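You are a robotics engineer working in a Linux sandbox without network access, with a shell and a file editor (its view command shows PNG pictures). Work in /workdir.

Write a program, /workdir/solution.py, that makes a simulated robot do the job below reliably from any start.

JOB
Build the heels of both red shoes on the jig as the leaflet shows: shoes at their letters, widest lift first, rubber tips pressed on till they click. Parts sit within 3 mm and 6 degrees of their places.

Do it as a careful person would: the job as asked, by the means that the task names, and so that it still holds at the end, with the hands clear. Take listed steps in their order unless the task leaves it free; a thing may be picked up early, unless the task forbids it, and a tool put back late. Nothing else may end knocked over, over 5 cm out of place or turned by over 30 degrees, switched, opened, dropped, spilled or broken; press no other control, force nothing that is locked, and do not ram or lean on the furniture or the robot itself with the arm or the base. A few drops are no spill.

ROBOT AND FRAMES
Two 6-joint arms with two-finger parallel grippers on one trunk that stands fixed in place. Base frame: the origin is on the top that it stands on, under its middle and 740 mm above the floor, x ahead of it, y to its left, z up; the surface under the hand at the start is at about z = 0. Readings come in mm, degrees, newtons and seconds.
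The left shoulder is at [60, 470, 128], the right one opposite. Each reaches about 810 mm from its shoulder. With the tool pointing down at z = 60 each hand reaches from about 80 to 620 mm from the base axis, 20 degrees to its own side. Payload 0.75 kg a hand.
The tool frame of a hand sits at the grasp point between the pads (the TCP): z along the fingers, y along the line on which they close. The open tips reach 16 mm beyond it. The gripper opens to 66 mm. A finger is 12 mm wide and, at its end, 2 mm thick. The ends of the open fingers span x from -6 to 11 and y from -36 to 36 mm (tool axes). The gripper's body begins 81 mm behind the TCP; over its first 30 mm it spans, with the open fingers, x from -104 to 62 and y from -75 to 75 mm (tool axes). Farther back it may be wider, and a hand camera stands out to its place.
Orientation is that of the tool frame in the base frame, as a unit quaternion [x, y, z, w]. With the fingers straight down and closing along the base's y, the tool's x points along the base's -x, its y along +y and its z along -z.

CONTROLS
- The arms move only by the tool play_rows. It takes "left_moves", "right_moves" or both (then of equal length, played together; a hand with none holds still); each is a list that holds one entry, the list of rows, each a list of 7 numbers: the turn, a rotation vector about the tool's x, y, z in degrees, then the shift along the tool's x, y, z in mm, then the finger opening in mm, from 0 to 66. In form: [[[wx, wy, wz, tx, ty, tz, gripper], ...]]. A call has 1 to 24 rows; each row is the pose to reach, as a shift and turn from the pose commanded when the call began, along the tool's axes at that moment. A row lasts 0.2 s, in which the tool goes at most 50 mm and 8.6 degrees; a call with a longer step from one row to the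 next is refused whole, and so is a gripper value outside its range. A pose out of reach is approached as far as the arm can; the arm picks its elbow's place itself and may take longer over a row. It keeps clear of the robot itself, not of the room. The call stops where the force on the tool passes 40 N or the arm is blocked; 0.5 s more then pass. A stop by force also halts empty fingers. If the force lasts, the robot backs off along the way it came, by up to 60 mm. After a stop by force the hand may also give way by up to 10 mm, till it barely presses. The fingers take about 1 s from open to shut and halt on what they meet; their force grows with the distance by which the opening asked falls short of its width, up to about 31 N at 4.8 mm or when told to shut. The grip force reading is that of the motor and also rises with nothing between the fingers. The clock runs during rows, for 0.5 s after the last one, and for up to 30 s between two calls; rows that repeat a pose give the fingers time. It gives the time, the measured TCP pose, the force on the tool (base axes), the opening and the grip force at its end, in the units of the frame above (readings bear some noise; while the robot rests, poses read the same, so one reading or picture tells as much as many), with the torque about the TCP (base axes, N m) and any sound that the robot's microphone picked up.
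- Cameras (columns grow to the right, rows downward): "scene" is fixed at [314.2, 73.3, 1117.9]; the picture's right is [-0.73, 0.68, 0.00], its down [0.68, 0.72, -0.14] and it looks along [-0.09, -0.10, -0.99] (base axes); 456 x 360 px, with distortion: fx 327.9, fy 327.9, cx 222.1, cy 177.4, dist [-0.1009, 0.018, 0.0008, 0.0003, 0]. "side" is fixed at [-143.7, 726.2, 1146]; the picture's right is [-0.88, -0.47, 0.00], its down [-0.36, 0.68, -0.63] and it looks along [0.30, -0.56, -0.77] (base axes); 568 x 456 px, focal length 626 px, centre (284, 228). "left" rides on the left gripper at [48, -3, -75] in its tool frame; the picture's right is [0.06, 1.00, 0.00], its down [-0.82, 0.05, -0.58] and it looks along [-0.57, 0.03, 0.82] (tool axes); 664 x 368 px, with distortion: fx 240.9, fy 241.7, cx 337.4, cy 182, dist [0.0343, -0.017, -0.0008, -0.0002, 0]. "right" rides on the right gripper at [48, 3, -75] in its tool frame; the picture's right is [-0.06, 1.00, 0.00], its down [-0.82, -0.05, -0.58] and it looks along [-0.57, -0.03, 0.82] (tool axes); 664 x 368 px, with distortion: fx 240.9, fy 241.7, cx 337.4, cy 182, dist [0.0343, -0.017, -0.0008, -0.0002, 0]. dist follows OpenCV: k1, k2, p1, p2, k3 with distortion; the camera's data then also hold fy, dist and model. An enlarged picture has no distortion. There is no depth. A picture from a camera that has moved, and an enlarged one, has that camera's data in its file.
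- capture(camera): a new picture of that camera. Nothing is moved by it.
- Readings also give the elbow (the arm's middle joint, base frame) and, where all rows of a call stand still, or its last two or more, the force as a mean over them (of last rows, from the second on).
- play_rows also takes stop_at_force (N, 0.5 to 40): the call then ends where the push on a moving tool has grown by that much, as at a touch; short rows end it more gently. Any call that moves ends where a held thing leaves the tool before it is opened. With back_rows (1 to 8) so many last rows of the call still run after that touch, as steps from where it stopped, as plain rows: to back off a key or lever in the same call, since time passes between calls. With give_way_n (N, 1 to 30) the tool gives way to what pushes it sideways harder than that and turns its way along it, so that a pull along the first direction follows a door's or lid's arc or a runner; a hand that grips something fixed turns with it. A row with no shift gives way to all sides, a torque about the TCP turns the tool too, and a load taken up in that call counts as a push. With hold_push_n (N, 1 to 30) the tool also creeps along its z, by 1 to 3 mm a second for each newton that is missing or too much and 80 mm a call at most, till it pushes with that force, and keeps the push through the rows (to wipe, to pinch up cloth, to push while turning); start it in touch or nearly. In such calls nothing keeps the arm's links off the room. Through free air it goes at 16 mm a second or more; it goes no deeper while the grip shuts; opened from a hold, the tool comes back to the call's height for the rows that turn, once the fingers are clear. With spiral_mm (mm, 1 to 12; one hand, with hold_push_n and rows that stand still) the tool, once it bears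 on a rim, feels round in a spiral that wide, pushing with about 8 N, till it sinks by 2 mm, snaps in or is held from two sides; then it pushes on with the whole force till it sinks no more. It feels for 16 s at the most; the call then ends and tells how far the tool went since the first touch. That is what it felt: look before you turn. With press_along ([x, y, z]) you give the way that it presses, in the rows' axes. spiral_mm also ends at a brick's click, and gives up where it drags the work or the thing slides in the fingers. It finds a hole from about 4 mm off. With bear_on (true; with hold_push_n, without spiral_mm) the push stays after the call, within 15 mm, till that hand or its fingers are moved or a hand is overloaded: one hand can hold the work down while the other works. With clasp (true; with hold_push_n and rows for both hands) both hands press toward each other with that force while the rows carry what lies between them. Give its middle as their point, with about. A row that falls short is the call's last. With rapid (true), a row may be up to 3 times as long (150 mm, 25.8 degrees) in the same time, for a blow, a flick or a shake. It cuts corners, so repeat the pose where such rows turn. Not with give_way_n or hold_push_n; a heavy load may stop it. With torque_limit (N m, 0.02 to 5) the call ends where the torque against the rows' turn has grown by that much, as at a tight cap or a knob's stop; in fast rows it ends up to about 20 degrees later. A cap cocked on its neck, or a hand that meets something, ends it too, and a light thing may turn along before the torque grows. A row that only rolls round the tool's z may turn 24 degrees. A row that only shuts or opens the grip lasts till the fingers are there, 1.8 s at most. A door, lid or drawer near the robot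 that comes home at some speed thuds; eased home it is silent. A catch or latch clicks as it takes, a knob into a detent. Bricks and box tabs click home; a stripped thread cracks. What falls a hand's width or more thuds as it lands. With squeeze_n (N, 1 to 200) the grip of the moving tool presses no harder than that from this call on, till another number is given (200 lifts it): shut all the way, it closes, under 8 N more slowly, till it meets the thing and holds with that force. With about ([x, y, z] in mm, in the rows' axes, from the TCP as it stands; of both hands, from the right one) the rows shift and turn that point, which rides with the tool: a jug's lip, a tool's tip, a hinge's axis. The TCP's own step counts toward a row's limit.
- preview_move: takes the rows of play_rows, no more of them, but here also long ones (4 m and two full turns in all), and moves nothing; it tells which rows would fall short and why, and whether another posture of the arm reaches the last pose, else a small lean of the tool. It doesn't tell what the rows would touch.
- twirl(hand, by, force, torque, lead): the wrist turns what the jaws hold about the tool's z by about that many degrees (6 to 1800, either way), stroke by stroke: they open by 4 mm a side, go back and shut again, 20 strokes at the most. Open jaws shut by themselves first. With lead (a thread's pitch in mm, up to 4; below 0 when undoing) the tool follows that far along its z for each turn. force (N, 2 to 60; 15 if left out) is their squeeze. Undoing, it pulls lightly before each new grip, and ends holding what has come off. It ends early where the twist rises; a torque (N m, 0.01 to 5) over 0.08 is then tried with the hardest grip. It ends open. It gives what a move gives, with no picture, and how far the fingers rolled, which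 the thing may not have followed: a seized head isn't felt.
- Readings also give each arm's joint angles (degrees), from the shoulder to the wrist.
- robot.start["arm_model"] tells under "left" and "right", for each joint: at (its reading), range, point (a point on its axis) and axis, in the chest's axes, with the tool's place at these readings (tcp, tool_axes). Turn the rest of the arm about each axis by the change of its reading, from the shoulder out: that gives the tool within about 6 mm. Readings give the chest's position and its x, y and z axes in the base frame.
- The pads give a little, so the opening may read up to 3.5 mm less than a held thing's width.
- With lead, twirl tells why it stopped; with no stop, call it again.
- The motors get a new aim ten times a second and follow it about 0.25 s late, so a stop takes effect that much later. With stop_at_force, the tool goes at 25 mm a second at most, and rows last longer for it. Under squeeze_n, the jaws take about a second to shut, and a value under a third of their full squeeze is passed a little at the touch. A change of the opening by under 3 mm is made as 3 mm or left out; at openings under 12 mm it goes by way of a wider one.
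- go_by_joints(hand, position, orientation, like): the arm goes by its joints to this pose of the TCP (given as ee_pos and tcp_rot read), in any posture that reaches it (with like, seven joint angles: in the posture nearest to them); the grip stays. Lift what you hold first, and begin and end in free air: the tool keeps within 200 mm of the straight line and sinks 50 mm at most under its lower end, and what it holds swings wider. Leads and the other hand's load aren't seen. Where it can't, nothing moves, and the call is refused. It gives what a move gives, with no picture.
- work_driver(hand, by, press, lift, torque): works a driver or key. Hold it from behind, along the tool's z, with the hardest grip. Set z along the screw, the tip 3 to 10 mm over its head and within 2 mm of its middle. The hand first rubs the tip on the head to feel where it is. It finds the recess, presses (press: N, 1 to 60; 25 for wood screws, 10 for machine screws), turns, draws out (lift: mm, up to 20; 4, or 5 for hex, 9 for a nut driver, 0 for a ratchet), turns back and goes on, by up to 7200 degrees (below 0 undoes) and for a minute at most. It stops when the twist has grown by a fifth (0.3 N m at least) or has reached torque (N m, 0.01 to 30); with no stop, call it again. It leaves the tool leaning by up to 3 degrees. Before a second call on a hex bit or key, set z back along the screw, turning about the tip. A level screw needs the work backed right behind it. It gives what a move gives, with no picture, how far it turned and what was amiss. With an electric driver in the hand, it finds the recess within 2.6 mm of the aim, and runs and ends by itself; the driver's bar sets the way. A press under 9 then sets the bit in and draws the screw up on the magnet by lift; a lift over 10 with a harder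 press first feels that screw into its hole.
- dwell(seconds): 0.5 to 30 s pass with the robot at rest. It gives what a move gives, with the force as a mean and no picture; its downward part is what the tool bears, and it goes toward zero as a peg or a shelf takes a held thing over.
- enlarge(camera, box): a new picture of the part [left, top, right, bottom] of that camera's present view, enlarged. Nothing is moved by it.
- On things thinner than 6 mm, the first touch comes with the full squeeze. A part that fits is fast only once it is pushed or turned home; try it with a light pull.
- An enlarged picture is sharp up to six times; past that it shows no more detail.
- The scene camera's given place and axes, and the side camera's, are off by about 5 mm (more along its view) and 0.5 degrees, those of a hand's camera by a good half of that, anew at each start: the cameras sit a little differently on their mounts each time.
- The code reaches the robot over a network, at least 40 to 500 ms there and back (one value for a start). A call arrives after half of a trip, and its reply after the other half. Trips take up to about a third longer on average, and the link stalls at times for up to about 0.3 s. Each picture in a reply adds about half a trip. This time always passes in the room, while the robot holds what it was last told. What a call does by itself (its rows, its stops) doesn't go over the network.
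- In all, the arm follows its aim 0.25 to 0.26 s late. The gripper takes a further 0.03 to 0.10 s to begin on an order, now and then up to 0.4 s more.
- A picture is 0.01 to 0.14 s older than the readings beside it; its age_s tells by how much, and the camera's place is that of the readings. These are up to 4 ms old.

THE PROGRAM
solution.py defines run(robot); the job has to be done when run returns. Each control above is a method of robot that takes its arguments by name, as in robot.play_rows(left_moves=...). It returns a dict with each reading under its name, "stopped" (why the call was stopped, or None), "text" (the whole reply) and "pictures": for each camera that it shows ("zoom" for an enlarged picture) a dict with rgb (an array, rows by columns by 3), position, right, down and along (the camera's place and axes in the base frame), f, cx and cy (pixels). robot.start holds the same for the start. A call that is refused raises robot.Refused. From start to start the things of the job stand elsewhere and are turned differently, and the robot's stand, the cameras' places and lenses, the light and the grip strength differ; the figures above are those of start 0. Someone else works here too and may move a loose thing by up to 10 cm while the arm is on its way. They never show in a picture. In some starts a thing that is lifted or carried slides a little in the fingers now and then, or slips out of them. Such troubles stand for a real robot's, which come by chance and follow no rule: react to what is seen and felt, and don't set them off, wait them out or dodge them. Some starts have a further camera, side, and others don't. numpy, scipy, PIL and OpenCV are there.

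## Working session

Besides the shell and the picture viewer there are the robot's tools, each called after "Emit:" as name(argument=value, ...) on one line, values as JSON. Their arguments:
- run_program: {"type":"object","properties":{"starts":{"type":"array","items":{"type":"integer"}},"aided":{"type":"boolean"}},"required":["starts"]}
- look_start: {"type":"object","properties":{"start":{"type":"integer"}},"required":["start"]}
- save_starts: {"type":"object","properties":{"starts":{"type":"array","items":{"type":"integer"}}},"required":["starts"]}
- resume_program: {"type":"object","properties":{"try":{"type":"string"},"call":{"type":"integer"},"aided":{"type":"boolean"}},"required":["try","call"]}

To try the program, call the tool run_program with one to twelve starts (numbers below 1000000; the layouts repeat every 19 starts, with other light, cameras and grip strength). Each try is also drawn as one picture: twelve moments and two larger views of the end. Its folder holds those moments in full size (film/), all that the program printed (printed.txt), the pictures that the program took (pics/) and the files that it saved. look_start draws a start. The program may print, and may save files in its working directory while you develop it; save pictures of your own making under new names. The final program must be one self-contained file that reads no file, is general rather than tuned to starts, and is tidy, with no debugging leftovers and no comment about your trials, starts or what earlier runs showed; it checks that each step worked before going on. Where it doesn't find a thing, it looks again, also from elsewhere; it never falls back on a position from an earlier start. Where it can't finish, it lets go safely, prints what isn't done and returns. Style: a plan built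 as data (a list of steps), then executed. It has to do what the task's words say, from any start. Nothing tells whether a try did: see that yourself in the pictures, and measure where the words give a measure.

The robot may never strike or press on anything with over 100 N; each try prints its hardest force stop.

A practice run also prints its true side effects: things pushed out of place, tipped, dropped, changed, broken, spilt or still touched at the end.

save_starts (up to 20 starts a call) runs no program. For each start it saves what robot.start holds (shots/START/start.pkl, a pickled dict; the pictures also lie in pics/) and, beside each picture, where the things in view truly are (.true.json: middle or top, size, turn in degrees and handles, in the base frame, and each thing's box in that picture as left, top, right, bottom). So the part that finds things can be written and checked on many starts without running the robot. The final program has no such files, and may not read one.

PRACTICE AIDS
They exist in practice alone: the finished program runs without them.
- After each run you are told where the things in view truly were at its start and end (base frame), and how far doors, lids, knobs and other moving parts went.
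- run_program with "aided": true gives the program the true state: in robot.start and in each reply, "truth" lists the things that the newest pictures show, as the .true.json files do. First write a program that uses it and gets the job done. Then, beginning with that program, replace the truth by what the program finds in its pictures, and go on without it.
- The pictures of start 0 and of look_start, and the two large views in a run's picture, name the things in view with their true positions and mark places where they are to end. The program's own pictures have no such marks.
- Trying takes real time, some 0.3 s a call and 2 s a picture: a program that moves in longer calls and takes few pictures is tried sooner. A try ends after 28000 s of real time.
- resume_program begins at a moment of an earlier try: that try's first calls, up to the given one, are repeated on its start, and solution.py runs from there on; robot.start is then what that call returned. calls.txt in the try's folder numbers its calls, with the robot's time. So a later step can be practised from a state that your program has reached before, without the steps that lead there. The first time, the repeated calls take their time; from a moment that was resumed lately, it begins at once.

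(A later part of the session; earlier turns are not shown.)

```bash
cd /workdir && wc -l src/*.py && cat src/f_job.py
```

```text
  133 src/a_geometry.py
  226 src/b_shapes.py
  113 src/c_belief.py
  261 src/d_vision.py
  217 src/e_arm.py
  509 src/f_job.py
 1459 total
# ---------------------------------------------------------------- keeping track of the things

TRAVEL_HEIGHT = 200.0
# How far a held thing may slide between two pictures, in the tool's axes, and how far others may be nudged.
SLIDES = [np.array([2.0, 5.0, 3.0, 3.0, 0.5, 3.0]) * size for size in (0.08, 1, 3)]
NUDGES = [STILL, spread(5, 7, 6, 6)]
# Roll, pitch and height of the middle with which a shoe may stand, lean or lie.
SHOE_ATTITUDES = [(0, 0, 90), (0, 0, 70), (0, 25, 50), (25, 25, 45), (-25, 25, 45), (30, 0, 60), (-30, 0, 60),
                  (68, 4, 36), (-68, 4, 36), (180, 0, 50)]


class Scene:
    """The things of the job, and the ways in which the arms look for them."""

    def __init__(self, robot):
        self.belief, self.random = Belief(), np.random.default_rng(1)
        self.arms = {side: Arm(robot, side, self.belief) for side in SIDES}
        self.things, self.hand, self.picture = [], hand_points(), None
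        self.jig = self.new_thing("jig", jig_shape())
        self.boards = {side: self.new_thing(f"{side} board", board_shape(side)) for side in SIDES}
        self.shoes, self.parts = {}, {}
        for side, sign in SIDES.items():
            shoe = self.shoes[side] = self.new_thing(f"{side} shoe", shoe_shape(side))
            shoe.middle, shoe.place = SHOE_MIDDLE, (self.jig, pose(*np.multiply(SEAT_ON_JIG, [1, sign, 1])))
            for layer, name in enumerate(PARTS):
                part = self.parts[side, name] = self.new_thing(f"{side} {name}", part_shape(name), False)
                part.place = shoe, pose(z=layer * LAYER)

    def new_thing(self, name, shape, landmark=True):
        self.things.append(self.belief.add(Thing(name, shape, landmark=landmark), np.ones(6)))
        return self.things[-1]

    def stand_of(self, side):
        return self.boards[side], pose(*np.multiply(SEAT_ON_BOARD, [1, SIDES[side], 1]))

    # ------------------------------------------------------------ getting about

    def clearance(self, tool, held=None):
        """How much room the open gripper has to spare at this pose; held is the thing that it grips."""
        points = placed(tool, self.hand)
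        table, leaflet, trunk = points[:, 2], 0.9 * (490 - points[:, 0]) + 0.45 * points[:, 2], norm(points[:, :2], axis=1)
        room = np.min([table, leaflet, trunk - 65], axis=0)
        for thing in self.things:
            if thing.found and not isinstance(thing.parent, Arm):
                own = placed(inv(thing.pose), points)
                gap = np.min([(own @ planes[:, :3].T + planes[:, 3]).max(axis=1) for planes in thing.shape.solids], 0)
                room = np.minimum(room, gap + 99 * (thing is held) * (self.hand[:, 2] > -45))
        return (room - np.minimum(0.12 * (FINGER_REACH - self.hand[:, 2]), 8)).min()

    def travel(self, arm, goal, away=None, pace=36.0):
        """Goes to the goal, by way of the travel height if it is not close by; precisely if away is given."""
        here, via = arm.pose, []
        across, _, turn = offset(here, goal)
        if across > 45 or turn > 25:
            height = TRAVEL_HEIGHT + 60 * (turn > 25 and arm.load in self.shoes.values())
            via = [raised(end, height - end[2, 3]) for end in (here, goal) if end[2, 3] < height - 40]
        if away is None:
            arm.move(*via, goal, pace=pace)
        else:
            arm.approach(goal, away, via, pace)

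    def park(self, side):
        self.travel(self.arms[side], hand_pose(290, 330 * SIDES[side], 240))

    # ------------------------------------------------------------ looking

    def look(self, arm, *wanted):
        """Takes a picture and updates the held thing, the landmarks and the wanted things; gives those seen."""
        self.picture = arm.photograph()
        if not arm.load and arm.width > OPEN - 1:
            self.see(arm.fingers)
        seen = [arm.load] if arm.load and self.see(arm.load, SLIDES) else []
        for thing in self.things:
            if thing is not arm.load and (thing in wanted or thing.found and thing.landmark):
                if self.see(thing, NUDGES if thing in wanted else None):
                    seen.append(thing)
        return seen

    def see(self, thing, leeways=None):
        """Fits a thing to the last picture; with leeways it is sought farther and farther off till it fits well."""
        best, support = None, 0
        for widened, leeway in enumerate(leeways or [STILL]):
            sighting = Sighting(self.picture, thing, self.things, leeway)
            fit = sighting.attempt(self.random, bool(leeways))
            if credible(fit) and (fit.colour > 0 if leeways else fit.support > 0.6 + 3 / fit.count):
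                if not widened or fit.support > max(support + 0.07, 0.68):
                    best, support = (sighting, fit), fit.support
            if support > 0.85:
                break
        if best:
            Sighting.accept(*best)
        return bool(best)

    def require(self, arm, *wanted):
        seen = self.look(arm, *wanted)
        for thing in wanted:
            if thing not in seen:
                thing.found = thing is arm.load or thing is self.jig
                raise Setback(f"the {thing.name} is not where it was")

    def spots(self, side, pitch, height, rivals, distance):
        """Poses on a grid over this side of the table, in view and away from the rivals that were found."""
        spots = np.mgrid[40:560:pitch, -100:560:pitch, height:height + 1].reshape(3, -1).T * [1, SIDES[side], 1]
        spots = spots + self.jig.pose[:3, 3] * [0, 1, 0]
        for rival in rivals:
            if rival.found:
                spots = spots[norm(spots - (rival.pose @ rival.middle)[:3, 3], axis=1) > distance]
        frames = np.tile(np.eye(4), (len(spots), 1, 1))
        frames[:, :3, 3] = spots
        return frames

    def best_coloured(self, thing, frames, count):
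        seen = inv(self.picture.camera.pose) @ frames
        scores = np.concatenate([self.picture.colour_score(thing.shape, some)
                                 for some in np.array_split(seen, 1 + len(seen) // 3000)])
        return frames[np.argsort(-scores)[:min(count, np.count_nonzero(scores > 0.03))]]

    def hunt_part(self, side, part):
        """Searches the last picture for a part on the table, the board, the jig or a sole."""
        frames = list(self.spots(side, 6, 12, self.parts.values(), 25))
        for shoe in self.shoes.values():
            if shoe.found:
                slope = np.gradient(SOLE[:, 3], SOLE[:, 0])
                frames += [shoe.pose @ pose(x, y, np.interp(x, SOLE[:, 0], SOLE[:, 3]),
                                            pitch=-np.interp(x, SOLE[:, 0], slope) / DEG)
                           for x in range(30, 200, 6) for y in range(-30, 31, 6)]
                frames += [shoe.pose @ pose(x, y, z) for x in range(-24, 25, 6) for y in range(-18, 19, 6)
                           for z in (part.place[1][2, 3], PIN_HEIGHT)]
        frames = self.best_coloured(part, np.array(frames), 900)
        frames = np.concatenate([frames @ pose(yaw=yaw) for yaw in range(0, 360, 24)])
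        return self.hunt(part, frames, 3.5, spread(1.5, 10, 4, 6), 30)

    def hunt_shoe(self, side, shoe):
        """Searches the last picture for a shoe that may stand, lean or lie anywhere on this side."""
        picture, frames = self.picture, []
        leather = cv2.blur(np.maximum(picture.colour("red"), 0.6 * picture.colour("tan")) * picture.free, (15, 15))
        for roll, pitch, height in SHOE_ATTITUDES:
            spots = self.spots(side, 12, height, self.shoes.values(), 40)
            likely = leather[picture.cells(picture.project((inv(picture.camera.pose) @ spots)[:, :3, 3]))]
            spots = spots[np.argsort(-likely)[:min(300, np.count_nonzero(likely > 0.15))]]
            frames += [spots @ pose(0, 0, 0, yaw, pitch, roll) @ inv(SHOE_MIDDLE) for yaw in range(0, 360, 15)]
        return self.hunt(shoe, self.best_coloured(shoe, np.concatenate(frames), 3000), 6, spread(9, 7, 7, 10), 70)

    def hunt(self, thing, frames, slack, deviations, least_edges):
        """Tries the most promising of these poses in the last picture, and takes the best fit."""
        if not len(frames):
            return False
        picture, trials = self.picture, []
        scores = picture.score(thing.shape, inv(picture.camera.pose) @ frames, slack, picture.free)
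        frames = frames[np.argsort(-scores)]
        while len(frames) and len(trials) < 6:
            seed = frames[0]
            frames = frames[(norm(((frames - seed) @ thing.middle)[:, :3, 3], axis=1) > 4 * slack)
                            | ((frames[:, :3, :3] * seed[:3, :3]).sum(axis=(1, 2)) < 2.3)]
            thing.suppose(seed, deviations)
            trials.append((Sighting(picture, thing, self.things).attempt(self.random, True), seed))
        trials = [(fit, seed) for fit, seed in trials
                  if credible(fit) and fit.count > least_edges and fit.support > 0.62 and fit.colour > 0.05]
        if trials:
            fit, seed = max(trials, key=lambda trial: merit(trial[0]))
            thing.suppose(seed, deviations)
            Sighting(picture, thing, self.things).accept(fit)
        return thing.found

    def locate(self, side, thing):
        """Looks for a thing whose place is not known: first where it was last, then from other places."""
        arm, sign = self.arms[side], SIDES[side]
        x, y, _ = (thing.pose @ thing.middle)[:3, 3]
        views = [(x - 50, y, 0), (x - 30, y - 70 * sign, 0), (x - 30, y + 70 * sign, 0)] * bool(x or y)
        views += [(x, sign * y, lean) for x, lean in ((200, 0), (330, 0), (330, -25)) for y in (60, 200, 350)]
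        for x, y, lean in views:
            if thing.found:
                return
            self.travel(arm, hand_pose(np.clip(x, 110, 380), sign * np.clip(sign * y, 0, 450), 230, lean))
            self.look(arm)
            (self.hunt_shoe if thing.landmark else self.hunt_part)(side, thing)
        if not thing.found:
            raise Setback(f"the {thing.name} was not found")

    def survey(self, side):
        arm, sign, board, shoe = self.arms[side], SIDES[side], self.boards[side], self.shoes[side]
        for x, y in ((235, 50), (260, 110), (220, 0), (280, 70)):
            self.travel(arm, hand_pose(x, sign * y, 225, lean=5))
            if not self.jig.found:
                self.jig.suppose(pose(330, 20), np.array([0.1, 0.1, 4, 25, 55, 0.5]))
            if self.jig in self.look(arm, self.jig):
                break
        else:
            raise Setback("the jig was not found")
        for x, y in ((245, 280), (280, 340), (300, 230), (220, 220)):
            self.travel(arm, hand_pose(x, sign * y, 235))
            if not board.found:
                board.suppose(self.jig.pose @ pose(20, sign * 290), np.array([0.1, 0.1, 7, 25, 45, 0.5]))
            if board in self.look(arm, board):
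                break
        else:
            raise Setback(f"the {side} board was not found")
        stand = board.pose @ self.stand_of(side)[1]
        self.travel(arm, levelled(stand) @ hand_pose(5, sign * 25, 130))
        shoe.suppose(stand, spread(3, 5, 12, 4))
        self.look(arm, shoe)
        self.travel(arm, levelled(board.pose) @ hand_pose(-75, sign * 55, 190))
        self.look(arm, board)
        for name in PARTS:
            if not self.parts[side, name].found:
                self.hunt_part(side, self.parts[side, name])
        arm.gauge_friction()


# ---------------------------------------------------------------- the job

SHOE_WEIGHT = 3.3
SPINDLE_DEPTH = 24.0
# How a thing may shift as the fingers close on it, in the tool's axes.
SETTLING = np.array([1.5, 1.0, 2.0, 0.6, 1.5, 0.7])
# How high a tip perches on the pins before it is pressed.
PERCH = 3.3
PRESS_POINT = hand_pose(4.0, 0, LAYER + FINGER_REACH)
PRESS_FORCES = range(8, 45, 4)
BLOCK_HEIGHT = 16.0
# The least clearance accepted; it is counted beyond a margin of up to 8 mm.
TIGHTEST = -6.0
# The middle of a shoe that lies on the free table behind the left board.
LANDING = (100.0, 215.0, 28.0)


def waist_grasps(side):
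    """Tool poses that take a shoe by its waist from the side of the sole, each with its awkwardness."""
    return [(abs(roll) / 8 + abs(lean - 12) / 12 + about / 60,
             pose(58, -3.6 * SIDES[side], 2 + 0.35 * abs(roll), roll=roll) @ hand_pose(0, 0, 0, lean) @ pose(yaw=about))
            for roll in range(-24, 25, 6) for lean in range(-36, 49, 12) for about in (0, 180)]


def instep_grasps(side, up):
    """Tool poses that take a shoe by sole and instep; up is the sign of its y axis that points upward."""
    instep = pose(85.5, -3.0 * SIDES[side], -6, pitch=-31)
    return [(roll / 12 + abs(lean) / 12 + about / 180,
             instep @ pose(z=0.2 * roll, roll=up * (roll - 90)) @ hand_pose(0, 0, 6, lean) @ pose(yaw=about))
            for roll in (0, 6, 12, 18) for lean in range(-24, 25, 12) for about in (0, 180)]


def misfit(thing, place=None):
    """How far a thing is from its place: across, in height, and in degrees."""
    base, own = place or thing.place
    return offset(thing.pose, base.pose @ own)


class Job(Scene):
    """The handling of shoes and parts."""

    def __init__(self, robot):
        super().__init__(robot)
        self.clicked, self.refused = set(), set()

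    def line_up(self, arm, goal, wanted, away=UP, across=0.9, turn=1.5, pace=36.0):
        """Brings the tool to goal(), looking and correcting till it is there."""
        for attempt in range(6):
            self.travel(arm, goal(), away, pace)
            self.require(arm, *wanted)
            miss = offset(arm.pose, goal(), away)
            if miss[0] < across + 0.2 * attempt and abs(miss[1]) < 4 and miss[2] < turn + 0.3 * attempt:
                return
        raise Setback(f"the {arm.side} hand does not come to its place")

    def pick(self, arm, thing, grasp, standoff):
        """Takes a thing at the tool pose grasp(), coming along the fingers."""
        def goal(distance):
            return backed(grasp(), distance) @ inv(arm.fingers.value)

        away = -grasp()[:3, 2]
        arm.grip = OPEN
        self.travel(arm, goal(standoff + 35), away)
        thing.loosen(spread(0.3, 1, 2, 1))
        self.require(arm, thing)
        self.line_up(arm, lambda: goal(standoff), [thing], away, across=1.5, turn=2.5)
        arm.advance(goal(0), away, extra=4)
        self.look(arm, thing)
        thing.hand_to(arm)
        arm.load = thing
        arm.set_grip(0)
        thing.loosen(SETTLING)
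        self.boards[arm.side].loosen(spread(0, 0.5, 1.5, 0))

    def set_down(self, arm, place, hover, rest, pace, leeway):
        """Threads the held thing on from hover above its place, and lets it go at rest() above it."""
        thing, (base, own) = arm.load, place

        def goal(height):
            return raised(base.pose @ own, height) @ inv(thing.value)

        self.travel(arm, goal(hover + 15), UP, pace)
        self.require(arm, thing, *[base] * (base is not self.jig))
        self.line_up(arm, lambda: goal(hover), [thing], pace=pace)
        height = max(hover - 15, rest())
        arm.advance(goal(height), extra=2)
        self.require(arm, thing)
        across, above, _ = misfit(thing, place)
        if across > leeway or above > height + 5:
            arm.rise(20)
            raise Setback(f"the {thing.name} did not go on")
        if height > rest() + 1:
            arm.advance(goal(rest()), extra=6)
        arm.let_go(base)
        arm.set_grip(OPEN)
        arm.rise(hover + 30 - max(rest(), 0))

    # ------------------------------------------------------------ the shoes

    def room_for(self, arm, tool, away, held):
        """The least clearance on the way in to this tool pose from the side away; none if out of reach."""
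        poses = [pose(*distance * away) @ tool for distance in (0, 25, 55)]
        room = min(self.clearance(each, held) for each in poses)
        return room if room > TIGHTEST and all(arm.posture(each)[1] < 1 for each in poses[::2]) else -np.inf

    def shoe_place(self, side, grasp):
        """Where a shoe held this way can go: the jig, or else its stand to be taken anew."""
        for base, own in (self.shoes[side].place, self.stand_of(side)):
            if self.room_for(self.arms[side], base.pose @ own @ grasp, UP, self.shoes[side]) > -2:
                return base, own
        return None

    def choose_grasp(self, side, grasps, leads_on):
        """The least awkward of these grasps of the shoe, given the room around it."""
        arm, shoe = self.arms[side], self.shoes[side]
        least, best = np.inf, None
        for awkward, grasp in sorted(grasps, key=lambda choice: choice[0]):
            if awkward < least:
                tool = shoe.pose @ grasp
                awkward += 0.6 * max(0, 2 - self.room_for(arm, tool, -tool[:3, 2], shoe))
                if awkward < least and leads_on(grasp):
                    least, best = awkward, grasp
        if best is None:
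            raise Setback(f"the {shoe.name} lies where the hand cannot take it")
        return best

    def lay_out(self, side):
        """Takes a shoe that lies on its side by sole and instep, and lays it where its waist can be reached."""
        arm, shoe, sign = self.arms[side], self.shoes[side], SIDES[side]
        facing = shoe.pose[:3, 2]
        spun = pose(yaw=-30 * sign - np.arctan2(facing[1], facing[0]) / DEG) @ compose(shoe.pose[:3, :3], 0)
        landing = pose(*np.multiply(LANDING, [1, sign, 1])) @ spun @ inv(SHOE_MIDDLE)
        grasp = self.choose_grasp(side, instep_grasps(side, np.sign(shoe.pose[2, 1])),
                                  lambda choice: self.room_for(arm, landing @ choice, UP, shoe) > TIGHTEST)
        self.pick(arm, shoe, lambda: shoe.pose @ grasp, 50)
        arm.rise(70, SHOE_WEIGHT)
        self.travel(arm, raised(landing @ grasp, 35), UP, 20)
        arm.advance(landing @ grasp, extra=3)
        arm.let_go()
        arm.set_grip(OPEN)
        arm.move(backed(arm.pose, 70))
        shoe.found = False

    def mount_shoe(self, side):
        arm, shoe = self.arms[side], self.shoes[side]
        if not arm.load:
            self.locate(side, shoe)
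            off_landing = norm((shoe.pose @ SHOE_MIDDLE)[:3, 3] * [1, SIDES[side], 1] - LANDING) > 70
            if tilt(shoe.pose) > 48 and off_landing:
                self.lay_out(side)
                self.locate(side, shoe)
            grasp = self.choose_grasp(side, waist_grasps(side), lambda choice: self.shoe_place(side, choice))
            self.pick(arm, shoe, lambda: shoe.pose @ grasp, 32)
            arm.rise(70, SHOE_WEIGHT)
            self.boards[side].loosen(spread(0, 1.5, 4, 0))
            self.belief.loosen(arm.flex, FLEX)
        self.require(arm, shoe)
        base, own = self.shoe_place(side, inv(shoe.value)) or shoe.place
        self.travel(arm, base.pose @ own @ pose(-45, 60 * SIDES[side], 60) @ inv(shoe.value), UP, 20)
        self.look(arm, base)
        self.set_down(arm, (base, own), SPINDLE_DEPTH + 7, lambda: -1, 20, 6)
        shoe.suppose(own, spread(1.5, 1.5, 1.5, 1.5), base)

    def check_shoe(self, side):
        arm, shoe = self.arms[side], self.shoes[side]
        self.travel(arm, levelled(shoe.pose) @ hand_pose(-5, 20 * SIDES[side], 85))
        self.require(arm, shoe)
        across, above, turn = misfit(shoe)
        if across > 3.5 or abs(above) > 3.5 or turn > 3.5:
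            raise Setback(f"the {shoe.name} does not sit on the jig")

    # ------------------------------------------------------------ the lifts and tips

    def on_pins(self, side, name):
        part = self.parts[side, name]
        across, above, turn = misfit(part)
        return part.found and across < 2 and -2 < above < 2 + (PERCH + 1) * (name == TIP) and turn < 6

    def add_part(self, side, name):
        arm, shoe, part = self.arms[side], self.shoes[side], self.parts[side, name]
        seat = part.place[1]
        if not arm.load:
            self.locate(side, part)
            if self.on_pins(side, name) and part not in self.refused:
                return
            self.refused.discard(part)
            on_block = abs(part.pose[2, 3] - BLOCK_HEIGHT) < 3.5 and tilt(part.pose) < 4
            grasp = hand_pose(10, 0, FINGER_REACH + (0.7 if not on_block else 0 if name == TIP else -2.5))
            self.pick(arm, part, lambda: (levelled(part.pose) if tilt(part.pose) < 4 else part.pose) @ grasp, 17)
            arm.rise(35)
        self.require(arm, part)

        def rest():
            """The height at which the fingertips still clear the layer below."""
            tips = placed(inv(part.value), np.array([(x, 0, FINGER_REACH) for x in (-2, 8)]))
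            return max(name == TIP, -tips[:, 2].min()) + 0.5

        self.set_down(arm, part.place, PIN_HEIGHT + 5 - seat[2, 3], rest, 36, 3.5)
        if name == TIP:
            part.suppose(raised(seat, PERCH), spread(1.5, 1.5, 0.8, 0.8), shoe)
        else:
            part.suppose(seat, spread(0.4, 1, 0.4, 0.4), shoe)

    def view_heel(self, side, part):
        arm, shoe = self.arms[side], self.shoes[side]
        view = shoe.pose @ part.place[1] @ hand_pose(10, 0, 55)
        if norm((arm.pose - view)[:3, 3]) > 30:
            self.travel(arm, view)
        self.require(arm, shoe, part)

    def check_part(self, side, name):
        part = self.parts[side, name]
        self.view_heel(side, part)
        if not self.on_pins(side, name):
            raise Setback(f"the {part.name} does not sit on the pins")

    def press_tip(self, side):
        arm, shoe, tip = self.arms[side], self.shoes[side], self.parts[side, TIP]

        def goal(height):
            return shoe.pose @ pose(z=misfit(tip)[1] + height) @ tip.place[1] @ PRESS_POINT @ inv(arm.fingers.value)

        def clicked():
            return "snap" in arm.sounds or "click" in arm.sounds

        if tip in self.clicked and self.on_pins(side, TIP):
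            return
        self.clicked.discard(tip)
        if tip in self.refused or not self.on_pins(side, TIP):
            self.add_part(side, TIP)
            self.check_part(side, TIP)
        arm.set_grip(0)
        self.line_up(arm, lambda: goal(6), [])
        arm.sounds = ""
        arm.advance(goal(-1.5))
        arm.push(PRESS_FORCES, lambda: clicked() or arm.force[2] > 33)
        (self.clicked if clicked() else self.refused).add(tip)
        arm.rise(40)
        arm.set_grip(OPEN)
        shoe.loosen(spread(1, 1, 0.5, 0.3))
        tip.suppose(raised(tip.place[1], PERCH * (not clicked())), spread(1, 1, 0.6, 1), shoe)

    def check_tip(self, side):
        tip = self.parts[side, TIP]
        self.check_part(side, TIP)
        if tip not in self.clicked or misfit(tip)[1] > 2:
            raise Setback(f"the {tip.name} has not clicked home")

    # ------------------------------------------------------------ after a setback

    def back_off(self, side):
        """Frees the hand, and trusts the arm's calibration a little less."""
        arm = self.arms[side]
        self.belief.loosen(arm.flex, FLEX)
        if not arm.load:
            arm.set_grip(OPEN)
            if arm.pose[2, 3] < TRAVEL_HEIGHT - 40:
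                arm.move(backed(arm.pose, 35))


Step = namedtuple("Step", "text action check subject")

PLAN = ([Step(f"clear the {side} hand", Job.park, None, (side,)) for side in SIDES]
        + [Step(f"find the things on the {side}", Job.survey, None, (side,)) for side in reversed(SIDES)]
        + [Step(f"set the {side} shoe on the jig", Job.mount_shoe, Job.check_shoe, (side,)) for side in SIDES]
        + [Step(f"put the {name} on the {side} shoe", Job.add_part, Job.check_part, (side, name))
           for name in PARTS if name != TIP for side in SIDES]
        + [step for side in SIDES for step in (
            Step(f"put the {TIP} on the {side} shoe", Job.add_part, Job.check_part, (side, TIP)),
            Step(f"press the {side} tip home", Job.press_tip, Job.check_tip, (side,)))]
        + [Step(f"clear the {side} hand", Job.park, None, (side,)) for side in SIDES])
ATTEMPTS = 6


def carry_out(job, step):
    """Works at a step till its check passes; gives None, or what kept it from being done."""
    side, trouble = step.subject[0], None
    for _ in range(ATTEMPTS):
        try:
            if trouble:
                job.back_off(side)
            for other, arm in job.arms.items():
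                if other != side and abs(arm.pose[1, 3]) < 250:
                    job.park(other)
            step.action(job, *step.subject)
            if step.check:
                step.check(job, *step.subject)
            return None
        except Setback as setback:
            trouble = setback
    return trouble


def run(robot):
    job = Job(robot)
    for step in PLAN:
        trouble = carry_out(job, step)
        if trouble:
            print("not done:", step.text, "-", trouble)
            return
```

```bash
cd /workdir && cat src/e_arm.py
```

```text
# ---------------------------------------------------------------- the arms

JOINTS = [0, 1, 3, 4, 5, 6]
OPEN = 66.0
FINGER_REACH = 16.7
# How far the joints may stand off their readings: for good, and changing with the posture.
BIAS = np.array([2.0, 2.0, 2.0, 3.0, 3.0, 3.0])
FLEX = np.array([0.15, 0.25, 0.3, 0.25, 0.3, 0.25])
# Each joint comes up to a precise pose from this far off, so that its friction is the same every time.
RUN_UP = np.array([0.8, -2.2, -1.5, 1.0, 1.3, 1.5])
# How far shoulder and elbow give way, in degrees for each N m.
COMPLIANCE = np.array([0, 0.7, 0.55, 0, 0, 0])


class Arm:
    """One arm: its readings, the pose last commanded, and the frames that truly ride on it."""

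    def __init__(self, robot, side, belief):
        self.robot, self.side, self.belief = robot, side, belief
        start, model = robot.start, robot.start["arm_model"][side]
        chest = compose(np.transpose(start["chest axes"]), start["chest position"])
        axes, points = unit(np.array(model["axis"])[JOINTS]), np.array(model["point"])[JOINTS]
        self.screws = np.c_[axes, DEG * np.cross(points, axes)] @ adjoint(chest).T
        self.home = chest @ compose(Rotation.from_matrix(np.transpose(model["tool_axes"])).as_matrix(), model["tcp"])
        self.home_angles = np.array(model["at"])[JOINTS]
        self.limits = np.array(model["range"])[JOINTS].T + [[2], [-2]]
        self.limits[0, 2] += 5
        self.stand = belief.add(Frame(np.eye(4)), spread(0.15, 0.1, 2, 2))
        self.bias, self.flex = belief.add(Offsets(), BIAS), belief.add(Offsets(), FLEX)
        self.angles = self.home_angles
        self.note(start)
        self.lens = inv(self.reading) @ self.camera_reading(start["pictures"][side])
        self.camera = belief.add(Frame(self.lens, self), spread(0.4, 0.4, 2.5, 2.5))
        self.fingers = belief.add(Thing(f"{side} fingers", finger_shape(OPEN), self), spread(0.3, 0.3, 0.6, 0.6))
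        self.aim, self.grip, self.load, self.sounds = self.reading, OPEN, None, ""
        self.lag, self.slack, self.wound, self.visited = np.zeros(6), np.zeros(6), RUN_UP, self.angles

    # ------------------------------------------------------------ kinematics

    def forward(self, angles):
        """The tool's pose at these joint angles, and its Jacobian."""
        frame, columns = np.eye(4), []
        for screw, link in zip(self.screws, exp(self.screws * (angles - self.home_angles)[:, None])):
            columns.append(adjoint(frame) @ screw)
            frame = frame @ link
        return frame @ self.home, np.transpose(columns)

    def inverse(self, goal, angles):
        """The joint angles that come closest to the goal, the tool's place counting before its lean."""
        for _ in range(40):
            frame, jacobian = self.forward(angles)
            jacobian, miss = adjoint(inv(frame)) @ jacobian, log(inv(frame) @ goal)
            step = np.linalg.solve(jacobian.T @ jacobian + 0.02 * np.eye(6), jacobian.T @ miss)
            free = (angles + step > self.limits[0]) & (angles + step < self.limits[1])
            if not free.all():
                step[~free] = (np.clip(angles + step, *self.limits) - angles)[~free]
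                step[free] = np.linalg.lstsq(jacobian[:, free], miss - jacobian[:, ~free] @ step[~free], rcond=None)[0]
            angles = np.clip(angles + step / max(1, abs(step).max() / 15), *self.limits)
            if abs(step).max() < 0.003:
                break
        return angles

    def posture(self, goal):
        """The joint readings at which the tool truly stands at the goal, and by how much it falls short."""
        offsets, goal = self.bias.value + self.flex.value, inv(self.stand.pose) @ goal
        results = []
        for seed in [self.angles + offsets] + [np.r_[self.home_angles[:3], 0, 90, roll] for roll in (0, -120, 120)]:
            angles = self.inverse(goal, seed)
            results.append((angles - offsets, norm(log(inv(goal) @ self.forward(angles)[0])) + 99 * (angles[4] < 8)))
            if results[-1][1] < 0.1:
                break
        return min(results, key=lambda result: round(result[1]))

    def angles_for(self, goal):
        return self.posture(goal)[0]

    def state(self):
        stand, jacobian = self.stand.state()
        frame, columns = self.forward(self.angles + self.bias.value + self.flex.value)
        jacobian[:, self.bias.at] = jacobian[:, self.flex.at] = adjoint(stand) @ columns
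        return stand @ frame @ self.remainder, jacobian

    @property
    def pose(self):
        return self.state()[0]

    # ------------------------------------------------------------ readings

    @staticmethod
    def camera_reading(data):
        axes = np.transpose([data["right"], data["down"], data["along"]])
        return compose(Rotation.from_matrix(axes).as_matrix(), data["position"])

    def set_reading(self, reading, rough_angles):
        angles = self.inverse(reading, rough_angles)
        keep = np.exp(-0.5 * (norm(angles - self.angles) / 35) ** 2)
        self.flex.value = self.flex.value * keep
        self.belief.loosen(self.flex, FLEX * np.sqrt(1.003 - keep ** 2), keep)
        self.reading, self.angles = reading, angles
        self.remainder = inv(self.forward(angles)[0]) @ reading

    def note(self, reply):
        read = {key.removeprefix(self.side + "_"): value for key, value in reply.items()}
        self.set_reading(compose(Rotation.from_quat(read["tcp_rot"]).as_matrix(), read["ee_pos"]),
                         np.array(read["joint angles"])[JOINTS])
        self.width, self.force, self.reply = read["width"], np.array(read["contact_force"]), reply

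    def photograph(self):
        data = self.robot.capture(camera=self.side)["pictures"][self.side]
        self.set_reading(self.camera_reading(data) @ inv(self.lens), self.angles)
        return Picture(data, self.camera, self.fingers, self.width)

    def trail(self):
        """How far the joints are behind their command."""
        return np.clip(self.inverse(self.aim, self.angles) - self.angles, -12, 12)

    # ------------------------------------------------------------ moving

    def aim_at(self, angles):
        return self.forward(np.clip(angles + self.lag, *self.limits))[0]

    def play(self, aims, **options):
        """Commands these poses in turn."""
        for first in range(0, len(aims), 24):
            steps = [inv(self.aim) @ aim for aim in aims[first:first + 24]]
            rows = [[*turn_of(step).tolist(), *step[:3, 3].tolist(), self.grip] for step in steps]
            self.note(self.robot.play_rows(**{f"{self.side}_moves": [rows]}, **options))
            self.aim = self.reading if self.reply["stopped"] else self.aim @ steps[-1]
            self.sounds += str(self.reply.get("heard") or "")
            if self.load and self.width < 25:
                thing = self.let_go()
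                thing.found = False
                raise Setback(f"the {thing.name} is not in the fingers")
            if self.reply["stopped"]:
                raise Setback(f"the {self.side} arm was {self.reply['stopped']}")

    def let_go(self, parent=None):
        thing, self.load = self.load, None
        thing.hand_to(parent)
        return thing

    def route(self, postures, pace):
        """Commands that lead through these postures: straight, or joint by joint where the wrist swings far."""
        aims, last = [self.aim], self.angles
        for angles in postures:
            if abs(angles - last)[3:].max() < 60:
                aims += between(aims[-1], self.aim_at(angles), pace)
            else:
                for part in stages(abs(angles - last).max() / 4):
                    aim = self.aim_at(last + part * (angles - last))
                    short = offset(aims[-1], aim)[2] < 8 and norm((aim - aims[-1])[:3, 3]) < 45
                    aims += [aim] if short else between(aims[-1], aim, pace)
            last = angles
        return aims[1:]

    def move(self, *goals, pace=36.0):
        """Takes the tool through these true poses."""
        self.play(self.route([self.angles_for(goal) for goal in goals], pace))

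    def approach(self, goal, away=UP, via=(), pace=36.0):
        """Brings the tool to the goal from the side away, with its joints' friction taken up."""
        angles = self.angles_for(goal)
        leaving = self.angles_for(pose(*10 * away) @ goal) - angles
        run_up = np.where(leaving * RUN_UP < -0.1 * RUN_UP ** 2, -RUN_UP, RUN_UP)
        aims = self.route([self.angles_for(way) for way in via] + [angles + run_up], pace)
        self.play(aims + [self.aim_at(angles + run_up * part) for part in (1, 0.7, 0.45, 0.25, 0.1, 0, 0)])
        again = abs(angles - self.visited).max() < 3 and (run_up == self.wound).all()
        self.lag += (self.trail() - self.lag) * (0.6 if again else 1)
        self.wound, self.visited = run_up, angles

    def gauge_friction(self):
        """Measures how much command each joint swallows when it turns back."""
        self.approach(self.pose)
        self.play(between(self.aim, self.aim_at(self.angles + 1.5 * self.wound), 15))
        self.slack = np.minimum(abs(self.trail() - self.lag), abs(RUN_UP))

    def advance(self, goal, away=UP, extra=0.0):
        """Goes on to the goal, pushing by up to extra beyond it; gives how far the tool stays short of it."""
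        end = self.aim_at(self.angles_for(goal))
        self.play(between(self.aim, end, 5) + [end])
        while (short := offset(self.pose, goal, away)[1]) > 0.8 and extra > 0:
            push = min(short + 0.3, extra)
            extra -= push
            self.play([pose(*-push * part * away) @ self.aim for part in (0.5, 1, 1)])
        return short

    def effort(self, force):
        """The further command with which the joints pull the tool straight up with this force."""
        frame, jacobian = self.forward(self.angles)
        return force * COMPLIANCE * (adjoint(pose(*-frame[:3, 3])) @ jacobian)[5] / DEG / 1000

    def push(self, forces, done):
        """Pushes straight down with each of these forces in turn till done(), and eases off again."""
        start = self.aim
        angles = self.inverse(start, self.angles)
        for force in forces:
            aim = self.forward(angles - self.effort(force))[0]
            self.play(between(self.aim, aim, 6) + [aim])
            if done():
                break
        self.play(between(self.aim, start, 12))

    def rise(self, height, weight=0.0, pace=14.0):
        """Goes straight up, making up for the joints' friction and for a new load of this weight."""
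        here = self.pose
        angles = self.angles_for(raised(here, height))
        way = np.sign(self.angles_for(raised(here, 10)) - self.angles_for(here))
        turning = (way * self.wound > 0) & (abs(angles - self.angles) > 0.7)
        extra = np.where(turning, way * self.slack, 0) + self.effort(weight)
        first = self.aim_at(self.angles + extra)
        self.play(between(self.aim, first, 15) + between(first, self.aim_at(angles + extra), pace))

        self.grip = opening
        self.play([self.aim])
```

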